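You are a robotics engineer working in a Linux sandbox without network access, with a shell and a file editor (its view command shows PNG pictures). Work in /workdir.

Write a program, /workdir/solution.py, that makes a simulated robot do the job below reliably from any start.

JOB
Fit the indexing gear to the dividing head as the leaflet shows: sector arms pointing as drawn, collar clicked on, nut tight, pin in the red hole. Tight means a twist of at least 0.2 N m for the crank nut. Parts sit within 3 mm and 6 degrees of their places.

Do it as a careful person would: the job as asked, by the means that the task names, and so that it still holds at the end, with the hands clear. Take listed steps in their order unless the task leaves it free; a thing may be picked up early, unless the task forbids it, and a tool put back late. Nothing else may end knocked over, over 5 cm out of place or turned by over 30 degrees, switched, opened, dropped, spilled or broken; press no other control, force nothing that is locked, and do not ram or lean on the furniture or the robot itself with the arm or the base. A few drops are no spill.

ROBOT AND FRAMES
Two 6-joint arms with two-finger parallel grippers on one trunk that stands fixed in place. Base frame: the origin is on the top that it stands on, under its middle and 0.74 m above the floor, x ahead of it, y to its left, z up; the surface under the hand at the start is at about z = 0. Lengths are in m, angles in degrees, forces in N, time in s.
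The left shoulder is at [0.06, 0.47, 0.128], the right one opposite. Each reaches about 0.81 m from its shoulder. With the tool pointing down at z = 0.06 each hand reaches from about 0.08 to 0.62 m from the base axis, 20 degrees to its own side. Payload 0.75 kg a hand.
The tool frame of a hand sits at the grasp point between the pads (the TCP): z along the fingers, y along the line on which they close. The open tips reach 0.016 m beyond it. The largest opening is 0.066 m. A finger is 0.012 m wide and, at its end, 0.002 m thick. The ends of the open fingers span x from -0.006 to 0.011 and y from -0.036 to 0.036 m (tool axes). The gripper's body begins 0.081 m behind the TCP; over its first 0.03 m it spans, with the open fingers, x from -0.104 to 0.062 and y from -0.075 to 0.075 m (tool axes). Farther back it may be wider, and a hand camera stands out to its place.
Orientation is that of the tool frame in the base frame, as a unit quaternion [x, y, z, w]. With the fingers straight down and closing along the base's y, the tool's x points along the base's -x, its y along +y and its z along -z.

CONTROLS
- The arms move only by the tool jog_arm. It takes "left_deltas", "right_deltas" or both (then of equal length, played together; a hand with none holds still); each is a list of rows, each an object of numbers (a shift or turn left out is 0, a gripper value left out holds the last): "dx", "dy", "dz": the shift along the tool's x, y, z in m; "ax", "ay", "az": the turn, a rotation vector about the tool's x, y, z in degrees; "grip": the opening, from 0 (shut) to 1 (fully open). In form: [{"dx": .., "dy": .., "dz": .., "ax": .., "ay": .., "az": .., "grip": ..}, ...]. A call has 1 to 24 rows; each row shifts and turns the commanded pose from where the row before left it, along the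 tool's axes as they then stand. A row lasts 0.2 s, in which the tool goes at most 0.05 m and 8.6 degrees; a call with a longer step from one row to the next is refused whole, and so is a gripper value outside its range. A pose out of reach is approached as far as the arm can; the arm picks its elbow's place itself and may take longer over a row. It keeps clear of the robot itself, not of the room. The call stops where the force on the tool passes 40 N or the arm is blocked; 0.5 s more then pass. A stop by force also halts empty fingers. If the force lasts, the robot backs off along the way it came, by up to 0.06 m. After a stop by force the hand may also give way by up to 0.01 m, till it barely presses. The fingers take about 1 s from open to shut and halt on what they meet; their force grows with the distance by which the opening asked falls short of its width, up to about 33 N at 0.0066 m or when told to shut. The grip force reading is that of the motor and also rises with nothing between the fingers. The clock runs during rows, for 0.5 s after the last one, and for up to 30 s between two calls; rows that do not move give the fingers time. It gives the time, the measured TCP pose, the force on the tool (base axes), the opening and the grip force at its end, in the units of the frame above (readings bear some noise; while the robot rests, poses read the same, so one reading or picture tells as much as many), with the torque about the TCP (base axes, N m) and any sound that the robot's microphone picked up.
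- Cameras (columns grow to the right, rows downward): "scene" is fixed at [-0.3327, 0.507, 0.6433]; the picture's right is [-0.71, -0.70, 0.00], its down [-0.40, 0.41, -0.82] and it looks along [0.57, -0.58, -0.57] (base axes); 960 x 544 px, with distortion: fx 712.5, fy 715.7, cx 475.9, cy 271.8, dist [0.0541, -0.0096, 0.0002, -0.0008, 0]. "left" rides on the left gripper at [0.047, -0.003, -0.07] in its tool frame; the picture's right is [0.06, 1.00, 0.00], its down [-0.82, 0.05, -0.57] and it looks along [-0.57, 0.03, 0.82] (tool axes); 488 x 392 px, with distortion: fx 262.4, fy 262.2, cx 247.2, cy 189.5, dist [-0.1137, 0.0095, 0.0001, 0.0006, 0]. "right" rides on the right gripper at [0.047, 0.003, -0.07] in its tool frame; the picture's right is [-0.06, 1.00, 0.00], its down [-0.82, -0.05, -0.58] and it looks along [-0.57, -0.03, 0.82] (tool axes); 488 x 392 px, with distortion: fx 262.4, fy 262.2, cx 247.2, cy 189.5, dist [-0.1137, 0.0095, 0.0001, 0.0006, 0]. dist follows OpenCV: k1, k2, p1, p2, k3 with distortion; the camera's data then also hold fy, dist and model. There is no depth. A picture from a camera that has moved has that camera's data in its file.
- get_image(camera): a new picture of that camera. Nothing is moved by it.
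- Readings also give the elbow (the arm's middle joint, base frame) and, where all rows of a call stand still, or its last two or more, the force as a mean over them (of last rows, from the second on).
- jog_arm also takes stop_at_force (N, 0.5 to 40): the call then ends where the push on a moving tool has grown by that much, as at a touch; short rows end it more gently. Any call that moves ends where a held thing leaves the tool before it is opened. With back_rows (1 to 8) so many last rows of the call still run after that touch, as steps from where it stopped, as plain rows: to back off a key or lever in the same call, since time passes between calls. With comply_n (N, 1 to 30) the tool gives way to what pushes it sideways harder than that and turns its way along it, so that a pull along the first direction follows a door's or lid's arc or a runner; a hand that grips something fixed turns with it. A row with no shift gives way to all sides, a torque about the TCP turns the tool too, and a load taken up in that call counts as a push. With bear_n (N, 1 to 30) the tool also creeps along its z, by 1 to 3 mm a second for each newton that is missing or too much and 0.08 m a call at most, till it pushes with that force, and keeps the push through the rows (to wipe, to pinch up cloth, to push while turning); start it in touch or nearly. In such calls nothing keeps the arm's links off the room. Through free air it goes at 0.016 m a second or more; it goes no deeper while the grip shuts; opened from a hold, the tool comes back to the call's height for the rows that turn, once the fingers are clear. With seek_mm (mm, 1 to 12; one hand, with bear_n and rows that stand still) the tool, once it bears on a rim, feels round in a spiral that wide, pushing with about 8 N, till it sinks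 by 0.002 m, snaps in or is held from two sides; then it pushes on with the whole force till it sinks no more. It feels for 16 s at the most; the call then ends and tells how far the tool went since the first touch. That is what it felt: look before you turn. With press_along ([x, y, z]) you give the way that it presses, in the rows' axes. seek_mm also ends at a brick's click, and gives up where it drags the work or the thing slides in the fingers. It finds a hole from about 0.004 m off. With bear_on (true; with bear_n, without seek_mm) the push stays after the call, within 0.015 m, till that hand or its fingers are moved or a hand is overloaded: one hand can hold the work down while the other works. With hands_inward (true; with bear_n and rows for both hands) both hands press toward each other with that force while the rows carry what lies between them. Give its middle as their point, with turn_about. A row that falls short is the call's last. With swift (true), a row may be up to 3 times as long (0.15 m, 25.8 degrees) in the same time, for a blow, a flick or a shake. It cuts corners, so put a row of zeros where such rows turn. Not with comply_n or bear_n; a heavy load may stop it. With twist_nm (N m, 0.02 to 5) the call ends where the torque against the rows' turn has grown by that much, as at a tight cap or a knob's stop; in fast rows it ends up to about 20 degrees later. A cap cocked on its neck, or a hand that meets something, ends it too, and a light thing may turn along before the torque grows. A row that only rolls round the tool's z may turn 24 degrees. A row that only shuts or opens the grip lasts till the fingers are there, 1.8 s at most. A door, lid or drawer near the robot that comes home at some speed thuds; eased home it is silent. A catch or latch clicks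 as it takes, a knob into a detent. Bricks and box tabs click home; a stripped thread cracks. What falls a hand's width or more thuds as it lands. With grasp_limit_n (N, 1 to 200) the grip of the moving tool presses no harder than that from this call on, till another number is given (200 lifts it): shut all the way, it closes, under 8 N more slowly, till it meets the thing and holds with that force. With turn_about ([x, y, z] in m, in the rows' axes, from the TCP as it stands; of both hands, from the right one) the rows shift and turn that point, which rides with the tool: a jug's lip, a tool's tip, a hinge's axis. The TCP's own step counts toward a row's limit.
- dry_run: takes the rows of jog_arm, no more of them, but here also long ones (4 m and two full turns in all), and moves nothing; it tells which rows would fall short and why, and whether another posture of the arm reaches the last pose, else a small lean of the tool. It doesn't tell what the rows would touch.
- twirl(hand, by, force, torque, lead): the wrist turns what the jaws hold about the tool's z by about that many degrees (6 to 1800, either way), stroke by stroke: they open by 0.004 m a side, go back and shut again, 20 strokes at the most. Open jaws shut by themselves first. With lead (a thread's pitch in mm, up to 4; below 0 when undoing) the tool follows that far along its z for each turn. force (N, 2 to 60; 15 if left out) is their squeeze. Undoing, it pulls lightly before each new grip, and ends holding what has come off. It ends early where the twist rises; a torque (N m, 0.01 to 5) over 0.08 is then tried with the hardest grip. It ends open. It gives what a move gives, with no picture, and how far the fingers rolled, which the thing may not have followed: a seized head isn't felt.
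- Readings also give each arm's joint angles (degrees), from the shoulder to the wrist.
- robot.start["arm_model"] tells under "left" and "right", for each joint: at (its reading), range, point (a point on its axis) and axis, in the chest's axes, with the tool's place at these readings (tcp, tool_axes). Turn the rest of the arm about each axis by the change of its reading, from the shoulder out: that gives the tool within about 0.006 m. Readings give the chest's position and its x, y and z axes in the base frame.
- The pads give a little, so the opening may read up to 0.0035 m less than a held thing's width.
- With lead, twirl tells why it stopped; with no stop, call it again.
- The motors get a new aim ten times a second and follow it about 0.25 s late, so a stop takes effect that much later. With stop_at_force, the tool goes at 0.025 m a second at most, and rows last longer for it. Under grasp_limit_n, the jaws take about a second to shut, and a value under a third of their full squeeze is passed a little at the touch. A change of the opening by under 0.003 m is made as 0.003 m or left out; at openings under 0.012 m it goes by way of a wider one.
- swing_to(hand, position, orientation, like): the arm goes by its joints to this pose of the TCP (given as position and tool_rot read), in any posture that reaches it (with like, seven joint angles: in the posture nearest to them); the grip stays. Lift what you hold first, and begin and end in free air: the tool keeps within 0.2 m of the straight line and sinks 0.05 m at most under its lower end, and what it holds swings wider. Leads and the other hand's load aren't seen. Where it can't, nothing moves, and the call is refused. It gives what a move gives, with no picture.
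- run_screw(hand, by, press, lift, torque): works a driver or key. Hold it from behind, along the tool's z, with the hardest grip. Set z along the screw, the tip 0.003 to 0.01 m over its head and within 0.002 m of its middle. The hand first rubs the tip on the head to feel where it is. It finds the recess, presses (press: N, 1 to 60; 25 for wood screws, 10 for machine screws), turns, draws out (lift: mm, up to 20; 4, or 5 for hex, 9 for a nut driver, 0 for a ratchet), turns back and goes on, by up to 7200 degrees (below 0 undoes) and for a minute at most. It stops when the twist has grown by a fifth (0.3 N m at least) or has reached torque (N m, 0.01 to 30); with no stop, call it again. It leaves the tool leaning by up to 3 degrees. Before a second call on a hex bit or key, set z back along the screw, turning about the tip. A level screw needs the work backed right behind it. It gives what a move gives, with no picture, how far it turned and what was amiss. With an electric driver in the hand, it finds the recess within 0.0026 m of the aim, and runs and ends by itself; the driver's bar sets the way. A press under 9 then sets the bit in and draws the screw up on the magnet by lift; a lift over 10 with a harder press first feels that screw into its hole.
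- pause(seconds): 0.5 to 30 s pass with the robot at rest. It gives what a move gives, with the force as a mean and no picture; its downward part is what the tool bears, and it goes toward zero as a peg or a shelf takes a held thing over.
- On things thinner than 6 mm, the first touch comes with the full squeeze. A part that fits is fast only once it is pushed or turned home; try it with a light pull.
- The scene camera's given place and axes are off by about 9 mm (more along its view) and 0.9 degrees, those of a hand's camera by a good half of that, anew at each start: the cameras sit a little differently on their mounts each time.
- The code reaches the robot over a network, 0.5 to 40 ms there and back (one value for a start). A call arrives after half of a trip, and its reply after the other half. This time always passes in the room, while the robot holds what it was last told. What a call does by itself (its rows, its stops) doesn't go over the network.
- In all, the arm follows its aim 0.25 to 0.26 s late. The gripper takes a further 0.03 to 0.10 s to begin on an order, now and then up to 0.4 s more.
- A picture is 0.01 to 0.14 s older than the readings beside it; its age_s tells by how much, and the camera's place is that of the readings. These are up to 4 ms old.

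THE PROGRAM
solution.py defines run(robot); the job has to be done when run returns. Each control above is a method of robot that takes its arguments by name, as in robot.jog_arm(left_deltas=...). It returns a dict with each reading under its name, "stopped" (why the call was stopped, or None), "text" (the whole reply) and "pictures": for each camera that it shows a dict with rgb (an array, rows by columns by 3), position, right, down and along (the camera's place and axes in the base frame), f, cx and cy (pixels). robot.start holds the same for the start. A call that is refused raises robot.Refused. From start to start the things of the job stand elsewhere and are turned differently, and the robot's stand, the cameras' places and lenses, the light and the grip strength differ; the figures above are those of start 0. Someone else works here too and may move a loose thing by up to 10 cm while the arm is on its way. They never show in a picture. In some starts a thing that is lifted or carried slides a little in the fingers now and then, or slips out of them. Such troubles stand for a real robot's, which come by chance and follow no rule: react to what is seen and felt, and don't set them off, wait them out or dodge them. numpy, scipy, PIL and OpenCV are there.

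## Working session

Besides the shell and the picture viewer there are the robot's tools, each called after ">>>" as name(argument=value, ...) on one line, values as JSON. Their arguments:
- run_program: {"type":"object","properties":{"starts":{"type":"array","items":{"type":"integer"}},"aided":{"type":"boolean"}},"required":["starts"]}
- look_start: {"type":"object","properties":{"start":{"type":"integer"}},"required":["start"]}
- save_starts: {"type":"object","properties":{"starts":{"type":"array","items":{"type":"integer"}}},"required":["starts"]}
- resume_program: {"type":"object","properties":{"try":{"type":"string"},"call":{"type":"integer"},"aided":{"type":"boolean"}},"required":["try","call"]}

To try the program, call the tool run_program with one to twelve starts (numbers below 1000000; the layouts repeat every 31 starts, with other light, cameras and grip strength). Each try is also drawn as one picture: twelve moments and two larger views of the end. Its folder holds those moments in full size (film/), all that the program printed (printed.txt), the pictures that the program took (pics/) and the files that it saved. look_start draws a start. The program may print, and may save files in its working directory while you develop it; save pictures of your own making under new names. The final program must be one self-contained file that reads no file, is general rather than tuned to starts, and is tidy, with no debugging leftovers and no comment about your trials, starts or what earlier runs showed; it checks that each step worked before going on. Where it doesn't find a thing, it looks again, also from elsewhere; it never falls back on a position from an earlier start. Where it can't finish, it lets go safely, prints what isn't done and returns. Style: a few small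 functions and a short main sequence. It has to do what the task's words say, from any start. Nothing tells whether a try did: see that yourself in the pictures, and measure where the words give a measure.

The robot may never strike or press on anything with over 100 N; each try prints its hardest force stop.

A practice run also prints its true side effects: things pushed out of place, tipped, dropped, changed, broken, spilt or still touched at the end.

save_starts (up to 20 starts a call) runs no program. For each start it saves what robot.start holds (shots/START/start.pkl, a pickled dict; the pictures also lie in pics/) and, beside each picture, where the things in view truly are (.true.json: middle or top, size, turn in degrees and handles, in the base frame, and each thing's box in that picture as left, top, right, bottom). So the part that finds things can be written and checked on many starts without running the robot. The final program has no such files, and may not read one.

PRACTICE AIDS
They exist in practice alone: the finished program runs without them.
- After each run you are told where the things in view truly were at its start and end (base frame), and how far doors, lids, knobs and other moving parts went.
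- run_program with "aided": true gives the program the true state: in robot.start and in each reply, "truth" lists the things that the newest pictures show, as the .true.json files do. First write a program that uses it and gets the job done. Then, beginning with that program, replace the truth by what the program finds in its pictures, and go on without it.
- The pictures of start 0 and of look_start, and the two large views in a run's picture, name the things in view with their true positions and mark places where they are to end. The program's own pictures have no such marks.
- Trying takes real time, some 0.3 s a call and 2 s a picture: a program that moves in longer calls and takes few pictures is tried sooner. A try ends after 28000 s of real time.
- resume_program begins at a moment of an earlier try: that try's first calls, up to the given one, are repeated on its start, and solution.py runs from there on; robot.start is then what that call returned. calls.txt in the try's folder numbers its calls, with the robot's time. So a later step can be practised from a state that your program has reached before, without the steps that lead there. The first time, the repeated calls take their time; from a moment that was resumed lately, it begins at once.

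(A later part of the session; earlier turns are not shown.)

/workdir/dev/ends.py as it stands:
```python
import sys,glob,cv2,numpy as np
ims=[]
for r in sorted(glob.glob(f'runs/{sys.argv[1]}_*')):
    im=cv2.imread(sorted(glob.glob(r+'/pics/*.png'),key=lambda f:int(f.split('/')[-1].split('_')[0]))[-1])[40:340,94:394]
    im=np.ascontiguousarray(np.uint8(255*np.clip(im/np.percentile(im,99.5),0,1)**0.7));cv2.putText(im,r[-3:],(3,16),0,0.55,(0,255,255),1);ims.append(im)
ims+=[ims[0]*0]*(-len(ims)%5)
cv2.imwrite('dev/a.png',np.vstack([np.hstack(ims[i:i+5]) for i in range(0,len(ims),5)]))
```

>>> run_program(starts=[423,424,425,426,427,428,429,430,431,432])

```text
start 423: the program ran to its end; ended at 1269 s after 691 calls; force stops 0; side effects: none; picture: runs/064_start423/film.png
truly, at the start (base frame, m): index plate middle [0.308, 0.15, 0.027], turned -23.0 degrees; gold sector arm middle [0.35, -0.196, 0.022], turned -97.0 degrees; black sector arm middle [0.34, -0.275, 0.022], turned -97.0 degrees; index crank middle [0.318, -0.05, 0.004], turned -10.0 degrees; index pin middle [0.221, -0.133, 0.008], turned -125.0 degrees; spring collar middle [0.326, 0.046, 0.004], turned -98.0 degrees; crank nut middle [0.108, 0.115, 0.007], turned -79.0 degrees; leaflet middle [0.494, 0.115, 0.133], turned -93.0 degrees; disc rest middle [0.308, 0.15, 0.012], turned -58.0 degrees; arm rest middle [0.345, -0.232, 0.008], turned -97.0 degrees; pin block middle [0.11, -0.3, 0.015], turned -90.0 degrees
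truly, at the end (base frame, m): index plate middle [0.19, 0.01, 0.059], turned -90.0 degrees; gold sector arm middle [0.181, 0.0, 0.067], turned -134.0 degrees; black sector arm middle [0.18, 0.019, 0.071], turned 136.0 degrees; index crank middle [0.19, -0.008, 0.082], turned -90.0 degrees; index pin middle [0.19, -0.03, 0.083], turned 56.0 degrees; spring collar middle [0.19, 0.01, 0.074], turned -126.0 degrees; crank nut middle [0.19, 0.01, 0.093], turned -84.0 degrees; arm rest middle [0.349, -0.228, 0.008], turned -97.0 degrees; pin block middle [0.11, -0.3, 0.015], turned -90.0 degrees; disc rest middle [0.308, 0.15, 0.012], turned -58.0 degrees; leaflet middle [0.494, 0.115, 0.133], turned -93.0 degrees
The indexing gear is fitted.

start 424: the program ran to its end; ended at 1195 s after 645 calls; force stops 0; side effects: none; picture: runs/064_start424/film.png
truly, at the start (base frame, m): index plate middle [0.191, -0.183, 0.027], turned 163.0 degrees; gold sector arm middle [0.04, 0.205, 0.022], turned 86.0 degrees; black sector arm middle [0.046, 0.285, 0.022], turned 86.0 degrees; index crank middle [0.121, 0.168, 0.004], turned 133.0 degrees; index pin middle [0.315, 0.323, 0.008], turned -97.0 degrees; spring collar middle [0.288, 0.124, 0.004], turned -119.0 degrees; crank nut middle [0.309, 0.035, 0.007], turned 30.0 degrees; pin block middle [0.24, 0.35, 0.015], turned 90.0 degrees; disc rest middle [0.191, -0.183, 0.012], turned 128.0 degrees
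truly, at the end (base frame, m): index plate middle [0.16, 0.04, 0.059], turned 91.0 degrees; gold sector arm middle [0.169, 0.05, 0.067], turned 46.0 degrees; black sector arm middle [0.17, 0.031, 0.071], turned -44.0 degrees; index crank middle [0.16, 0.058, 0.082], turned 90.0 degrees; index pin middle [0.159, 0.08, 0.083], turned 60.0 degrees; spring collar middle [0.16, 0.04, 0.074], turned -147.0 degrees; crank nut middle [0.16, 0.04, 0.093], turned 4.0 degrees; pin block middle [0.24, 0.35, 0.015], turned 90.0 degrees; disc rest middle [0.191, -0.183, 0.012], turned 128.0 degrees; arm rest middle [0.043, 0.245, 0.008], turned 87.0 degrees
The indexing gear is fitted.

start 425: the program ran to its end; ended at 1252 s after 661 calls; force stops 0; side effects: none; picture: runs/064_start425/film.png
truly, at the start (base frame, m): index plate middle [0.286, 0.243, 0.027], turned -88.0 degrees; gold sector arm middle [0.158, -0.131, 0.022], turned -65.0 degrees; black sector arm middle [0.193, -0.203, 0.022], turned -65.0 degrees; index crank middle [0.065, -0.227, 0.004], turned -30.0 degrees; index pin middle [0.285, -0.034, 0.008], turned 3.0 degrees; spring collar middle [0.037, 0.192, 0.004], turned 19.0 degrees; crank nut middle [0.092, 0.228, 0.007], turned -157.0 degrees; disc rest middle [0.286, 0.243, 0.012], turned -123.0 degrees; leaflet middle [0.47, -0.058, 0.133], turned -101.0 degrees; arm rest middle [0.174, -0.164, 0.008], turned -65.0 degrees; pin block middle [0.11, -0.3, 0.015], turned -90.0 degrees
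truly, at the end (base frame, m): index plate middle [0.19, 0.01, 0.059], turned -89.0 degrees; gold sector arm middle [0.18, 0.0, 0.067], turned -135.0 degrees; black sector arm middle [0.18, 0.02, 0.071], turned 135.0 degrees; index crank middle [0.19, -0.008, 0.082], turned -90.0 degrees; index pin middle [0.19, -0.03, 0.083], turned -105.0 degrees; spring collar middle [0.19, 0.01, 0.074], turned 25.0 degrees; crank nut middle [0.19, 0.01, 0.093], turned -150.0 degrees; disc rest middle [0.286, 0.243, 0.012], turned -123.0 degrees; pin block middle [0.11, -0.3, 0.015], turned -90.0 degrees; arm rest middle [0.174, -0.162, 0.008], turned -65.0 degrees; leaflet middle [0.47, -0.058, 0.133], turned -101.0 degrees
The indexing gear is fitted.

start 426: the program ran to its end; ended at 1386 s after 741 calls; force stops 0; side effects: none; picture: runs/064_start426/film.png
truly, at the start (base frame, m): index plate middle [0.131, 0.16, 0.027], turned -90.0 degrees; gold sector arm middle [0.183, -0.236, 0.022], turned -92.0 degrees; black sector arm middle [0.18, -0.316, 0.022], turned -92.0 degrees; index crank middle [0.3, -0.167, 0.004], turned -37.0 degrees; index pin middle [0.269, -0.054, 0.008], turned 161.0 degrees; spring collar middle [0.285, 0.121, 0.004], turned 156.0 degrees; crank nut middle [0.283, 0.178, 0.007], turned 127.0 degrees; leaflet middle [0.466, -0.034, 0.133], turned -87.0 degrees; arm rest middle [0.182, -0.272, 0.008], turned -92.0 degrees; disc rest middle [0.131, 0.16, 0.012], turned -125.0 degrees; pin block middle [0.11, -0.3, 0.015], turned -90.0 degrees
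truly, at the end (base frame, m): index plate middle [0.19, 0.01, 0.059], turned -91.0 degrees; gold sector arm middle [0.18, 0.0, 0.067], turned -135.0 degrees; black sector arm middle [0.181, 0.02, 0.071], turned 135.0 degrees; index crank middle [0.19, -0.008, 0.082], turned -90.0 degrees; index pin middle [0.19, -0.03, 0.084], turned -15.0 degrees; spring collar middle [0.19, 0.01, 0.074], turned 124.0 degrees; crank nut middle [0.19, 0.01, 0.093], turned 104.0 degrees; arm rest middle [0.183, -0.271, 0.008], turned -92.0 degrees; pin block middle [0.11, -0.3, 0.015], turned -90.0 degrees; disc rest middle [0.131, 0.16, 0.012], turned -125.0 degrees; leaflet middle [0.466, -0.034, 0.133], turned -87.0 degrees
the gold sector arm slipped out of the fingers
the index pin is not where it was
The indexing gear is fitted.

start 427: the program ran to its end; ended at 1221 s after 660 calls; force stops 0; side effects: none; picture: runs/064_start427/film.png
truly, at the start (base frame, m): index plate middle [0.275, 0.133, 0.027], turned -77.0 degrees; gold sector arm middle [0.348, -0.211, 0.022], turned -85.0 degrees; black sector arm middle [0.354, -0.29, 0.022], turned -85.0 degrees; index crank middle [0.102, -0.094, 0.004], turned 172.0 degrees; index pin middle [0.22, -0.213, 0.008], turned -144.0 degrees; spring collar middle [0.352, -0.006, 0.004], turned 1.0 degrees; crank nut middle [0.145, 0.133, 0.007], turned -169.0 degrees; disc rest middle [0.275, 0.133, 0.012], turned -112.0 degrees; leaflet middle [0.511, -0.04, 0.133], turned -93.0 degrees; arm rest middle [0.351, -0.247, 0.008], turned -85.0 degrees; pin block middle [0.11, -0.3, 0.015], turned -90.0 degrees
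truly, at the end (base frame, m): index plate middle [0.19, 0.01, 0.059], turned -90.0 degrees; gold sector arm middle [0.18, 0.0, 0.067], turned -135.0 degrees; black sector arm middle [0.18, 0.019, 0.071], turned 135.0 degrees; index crank middle [0.19, -0.008, 0.082], turned -91.0 degrees; index pin middle [0.189, -0.03, 0.084], turned -103.0 degrees; spring collar middle [0.19, 0.01, 0.074], turned 31.0 degrees; crank nut middle [0.19, 0.01, 0.093], turned -162.0 degrees; arm rest middle [0.351, -0.247, 0.008], turned -85.0 degrees; pin block middle [0.11, -0.3, 0.015], turned -90.0 degrees; disc rest middle [0.275, 0.133, 0.012], turned -112.0 degrees; leaflet middle [0.511, -0.04, 0.133], turned -93.0 degrees
the gold sector arm slipped out of the fingers
The indexing gear is fitted.

start 428: the program ran to its end; ended at 1175 s after 626 calls; force stops 0; side effects: none; picture: runs/064_start428/film.png
truly, at the start (base frame, m): index plate middle [0.211, 0.154, 0.027], turned -27.0 degrees; gold sector arm middle [0.315, -0.199, 0.022], turned -92.0 degrees; black sector arm middle [0.313, -0.279, 0.022], turned -92.0 degrees; index crank middle [0.128, -0.143, 0.004], turned 58.0 degrees; index pin middle [0.04, -0.233, 0.008], turned -65.0 degrees; spring collar middle [0.052, 0.176, 0.004], turned -57.0 degrees; crank nut middle [0.338, -0.057, 0.007], turned -104.0 degrees; arm rest middle [0.314, -0.235, 0.008], turned -92.0 degrees; pin block middle [0.11, -0.3, 0.015], turned -90.0 degrees; leaflet middle [0.512, -0.067, 0.133], turned -94.0 degrees; disc rest middle [0.211, 0.154, 0.012], turned -62.0 degrees
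truly, at the end (base frame, m): index plate middle [0.19, 0.01, 0.059], turned -89.0 degrees; gold sector arm middle [0.181, 0.0, 0.067], turned -133.0 degrees; black sector arm middle [0.18, 0.02, 0.071], turned 136.0 degrees; index crank middle [0.19, -0.008, 0.082], turned -89.0 degrees; index pin middle [0.191, -0.03, 0.083], turned -116.0 degrees; spring collar middle [0.19, 0.01, 0.074], turned -53.0 degrees; crank nut middle [0.19, 0.01, 0.093], turned -109.0 degrees; arm rest middle [0.317, -0.232, 0.008], turned -91.0 degrees; pin block middle [0.11, -0.3, 0.015], turned -90.0 degrees; disc rest middle [0.211, 0.154, 0.012], turned -62.0 degrees; leaflet middle [0.512, -0.067, 0.133], turned -94.0 degrees
The indexing gear is fitted.

start 429: the program ran to its end; ended at 1287 s after 702 calls; force stops 0; side effects: none; picture: runs/064_start429/film.png
truly, at the start (base frame, m): index plate middle [0.197, 0.252, 0.027], turned -56.0 degrees; gold sector arm middle [0.2, -0.142, 0.022], turned -66.0 degrees; black sector arm middle [0.233, -0.215, 0.022], turned -66.0 degrees; index crank middle [0.059, -0.115, 0.004], turned 57.0 degrees; index pin middle [0.348, -0.269, 0.008], turned -40.0 degrees; spring collar middle [0.29, 0.158, 0.004], turned 54.0 degrees; crank nut middle [0.175, 0.122, 0.007], turned -32.0 degrees; leaflet middle [0.443, 0.085, 0.133], turned -93.0 degrees; arm rest middle [0.215, -0.175, 0.008], turned -66.0 degrees; disc rest middle [0.197, 0.252, 0.012], turned -91.0 degrees; pin block middle [0.11, -0.3, 0.015], turned -90.0 degrees
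truly, at the end (base frame, m): index plate middle [0.19, 0.01, 0.059], turned -90.0 degrees; gold sector arm middle [0.181, 0.0, 0.067], turned -135.0 degrees; black sector arm middle [0.18, 0.02, 0.071], turned 136.0 degrees; index crank middle [0.19, -0.008, 0.082], turned -91.0 degrees; index pin middle [0.19, -0.03, 0.083], turned -105.0 degrees; spring collar middle [0.19, 0.01, 0.074], turned 8.0 degrees; crank nut middle [0.19, 0.01, 0.093], turned -86.0 degrees; disc rest middle [0.197, 0.252, 0.012], turned -91.0 degrees; pin block middle [0.11, -0.3, 0.015], turned -90.0 degrees; arm rest middle [0.215, -0.174, 0.008], turned -66.0 degrees; leaflet middle [0.443, 0.085, 0.133], turned -93.0 degrees
The indexing gear is fitted.

start 430: the program ran to its end; ended at 1183 s after 637 calls; force stops 0; side effects: none; picture: runs/064_start430/film.png
truly, at the start (base frame, m): index plate middle [0.154, 0.275, 0.027], turned -17.0 degrees; gold sector arm middle [0.317, -0.111, 0.022], turned -75.0 degrees; black sector arm middle [0.338, -0.188, 0.022], turned -75.0 degrees; index crank middle [0.317, 0.014, 0.004], turned 91.0 degrees; index pin middle [0.226, -0.153, 0.008], turned 154.0 degrees; spring collar middle [0.008, 0.129, 0.004], turned 120.0 degrees; crank nut middle [0.185, 0.183, 0.007], turned 162.0 degrees; leaflet middle [0.484, 0.116, 0.133], turned -88.0 degrees; arm rest middle [0.327, -0.146, 0.008], turned -75.0 degrees; disc rest middle [0.154, 0.275, 0.012], turned -52.0 degrees; pin block middle [0.11, -0.3, 0.015], turned -90.0 degrees
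truly, at the end (base frame, m): index plate middle [0.19, 0.01, 0.059], turned -89.0 degrees; gold sector arm middle [0.18, 0.0, 0.067], turned -134.0 degrees; black sector arm middle [0.18, 0.02, 0.071], turned 136.0 degrees; index crank middle [0.19, -0.008, 0.082], turned -90.0 degrees; index pin middle [0.19, -0.03, 0.083], turned -79.0 degrees; spring collar middle [0.19, 0.01, 0.074], turned 165.0 degrees; crank nut middle [0.19, 0.01, 0.093], turned 142.0 degrees; disc rest middle [0.154, 0.275, 0.012], turned -52.0 degrees; pin block middle [0.11, -0.3, 0.015], turned -90.0 degrees; arm rest middle [0.327, -0.147, 0.008], turned -75.0 degrees; leaflet middle [0.484, 0.116, 0.133], turned -88.0 degrees
the index pin is not where it was
The indexing gear is fitted.

start 431: the program ran to its end; ended at 1323 s after 705 calls; force stops 0; side effects: none; picture: runs/064_start431/film.png
truly, at the start (base frame, m): index plate middle [0.165, 0.21, 0.027], turned -41.0 degrees; gold sector arm middle [0.183, -0.121, 0.022], turned -86.0 degrees; black sector arm middle [0.188, -0.201, 0.022], turned -86.0 degrees; index crank middle [0.048, -0.165, 0.004], turned 21.0 degrees; index pin middle [0.042, -0.099, 0.008], turned 129.0 degrees; spring collar middle [0.289, 0.295, 0.004], turned 78.0 degrees; crank nut middle [0.053, 0.307, 0.007], turned -36.0 degrees; disc rest middle [0.165, 0.21, 0.012], turned -76.0 degrees; leaflet middle [0.419, 0.023, 0.133], turned -91.0 degrees; pin block middle [0.06, -0.3, 0.015], turned -90.0 degrees
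truly, at the end (base frame, m): index plate middle [0.14, 0.01, 0.059], turned -89.0 degrees; gold sector arm middle [0.13, 0.001, 0.067], turned -135.0 degrees; black sector arm middle [0.131, 0.02, 0.071], turned 135.0 degrees; index crank middle [0.14, -0.008, 0.082], turned -90.0 degrees; index pin middle [0.14, -0.03, 0.083], turned -149.0 degrees; spring collar middle [0.14, 0.01, 0.074], turned 21.0 degrees; crank nut middle [0.14, 0.01, 0.093], turned -127.0 degrees; disc rest middle [0.165, 0.21, 0.012], turned -76.0 degrees; pin block middle [0.06, -0.3, 0.015], turned -90.0 degrees; arm rest middle [0.185, -0.159, 0.008], turned -86.0 degrees; leaflet middle [0.419, 0.023, 0.133], turned -91.0 degrees
The indexing gear is fitted.

start 432: the program ran to its end; ended at 1218 s after 659 calls; force stops 0; side effects: none; picture: runs/064_start432/film.png
truly, at the start (base frame, m): index plate middle [0.209, 0.168, 0.027], turned -64.0 degrees; gold sector arm middle [0.279, -0.101, 0.022], turned -109.0 degrees; black sector arm middle [0.253, -0.177, 0.022], turned -109.0 degrees; index crank middle [0.313, -0.314, 0.004], turned 141.0 degrees; index pin middle [0.006, -0.195, 0.008], turned 73.0 degrees; spring collar middle [0.287, 0.151, 0.004], turned -78.0 degrees; crank nut middle [0.207, 0.312, 0.007], turned -112.0 degrees; leaflet middle [0.473, 0.089, 0.133], turned -99.0 degrees; arm rest middle [0.267, -0.136, 0.008], turned -109.0 degrees; disc rest middle [0.209, 0.168, 0.012], turned -99.0 degrees; pin block middle [0.11, -0.3, 0.015], turned -90.0 degrees
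truly, at the end (base frame, m): index plate middle [0.19, 0.01, 0.059], turned -89.0 degrees; gold sector arm middle [0.18, 0.0, 0.067], turned -134.0 degrees; black sector arm middle [0.18, 0.019, 0.071], turned 135.0 degrees; index crank middle [0.19, -0.008, 0.082], turned -89.0 degrees; index pin middle [0.191, -0.03, 0.083], turned -104.0 degrees; spring collar middle [0.19, 0.01, 0.074], turned -124.0 degrees; crank nut middle [0.19, 0.01, 0.093], turned -165.0 degrees; pin block middle [0.11, -0.3, 0.015], turned -90.0 degrees; disc rest middle [0.209, 0.168, 0.012], turned -99.0 degrees; arm rest middle [0.266, -0.138, 0.008], turned -110.0 degrees; leaflet middle [0.473, 0.089, 0.133], turned -99.0 degrees
the crank nut is not where it was
The indexing gear is fitted.
```

```bash
cd /workdir; ./py dev/ends.py 064; cmp solution.py runs/064_start432/solution.py && echo "same as tried"; grep -n -i -E "debug|truth|pickle|open\(|imwrite" solution.py; grep -n "#" solution.py | grep -v -- "-----" | cut -c1-140
```

```text
same as tried
146:# All frames have z along the spindle; x points to the red hole, or along the arm or the crank.
271:# The points that tell how a part is turned, the mix of tints in which they stand out, and by how much at least.
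275:# How a fallen part may lie if not upright, and at what heights.
762:    # The controller keeps off the robot's body by the joint readings, errors and all.
906:# The heights over its seat at which a part may catch on an edge of the spindle, the crank or the plate.
911:# The plate is wider than the jaws open.
912:# The black arm is taken askew, so that no finger comes down on the gold arm's pointer.
913:# The lying pin is taken aslant from behind, so that the hand can stand it upright and still see its tip.
921:# A part that cannot be taken like that is first pinched at one of these places and laid down elsewhere.
928:# The pinches, and the widths there, for a part that lies close against something.
979:    # Fingers that reached under a collar on the spindle would lift the black arm off with it.
1205:    # Only the top of the pin tells how deep it is in.
1416:        # It is to be taken off again. A collar that does not click lies upside down.
1471:# Work on a part may turn these others, which are therefore looked at once more after it.
```

View /workdir/dev/a.png

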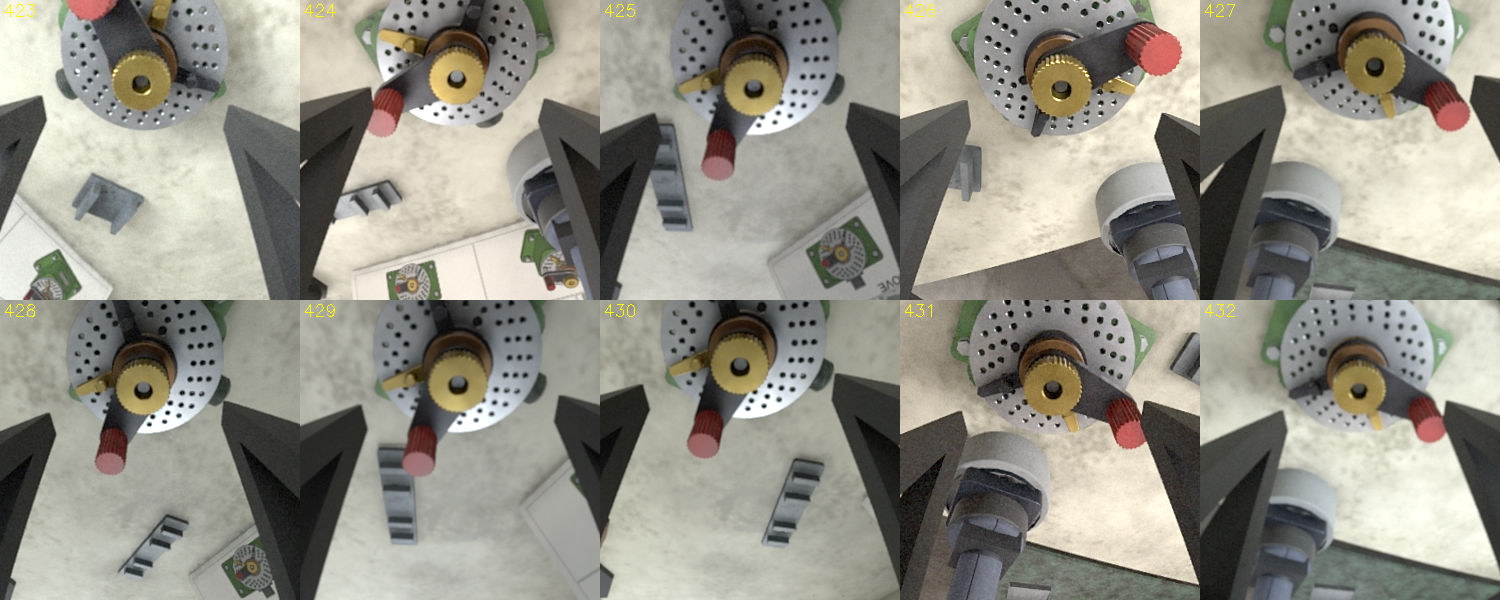

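View /workdir/runs/064_start426/film.png

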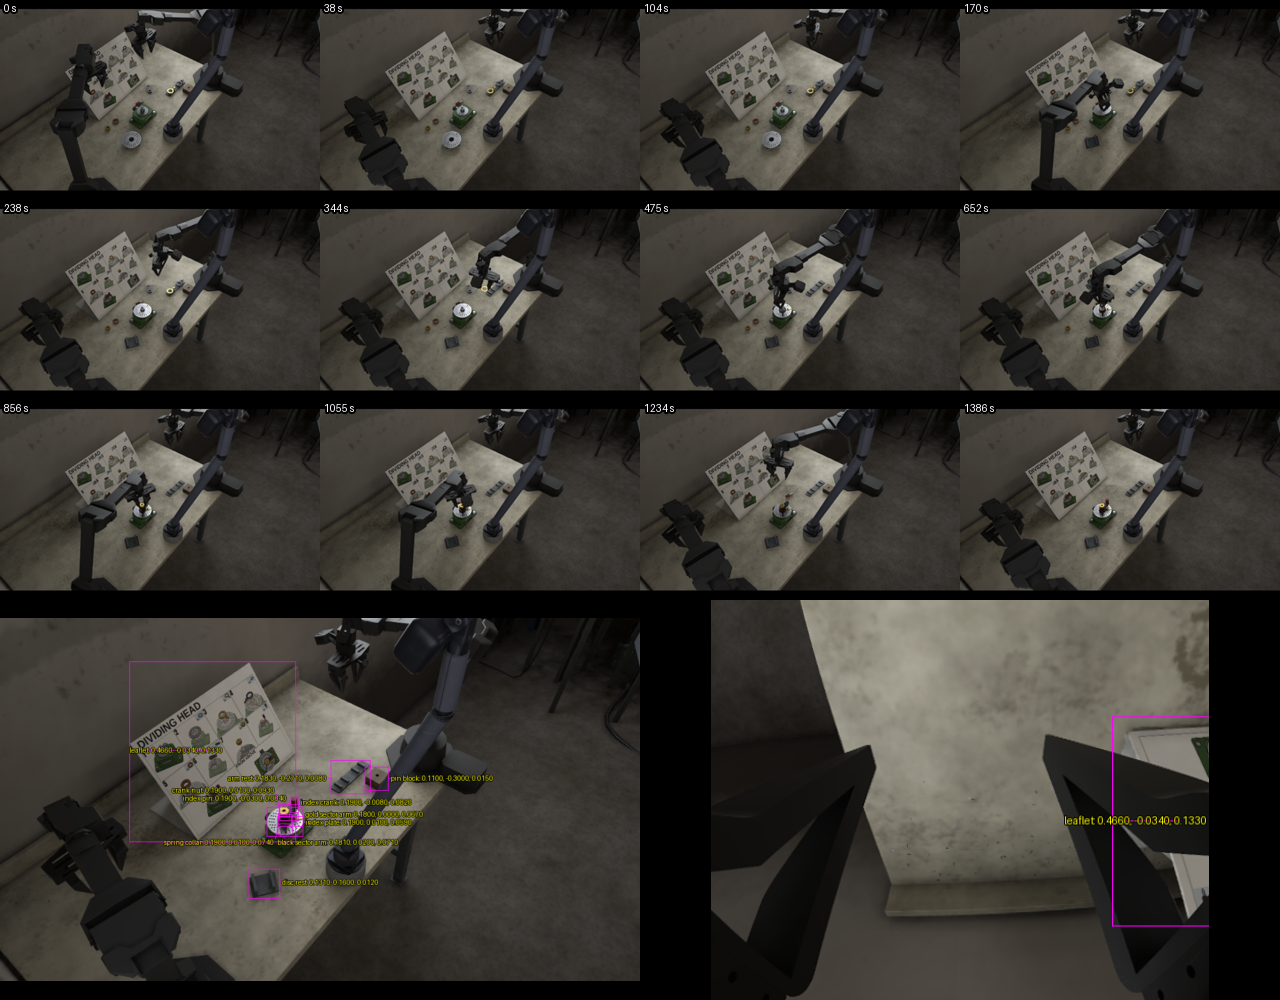

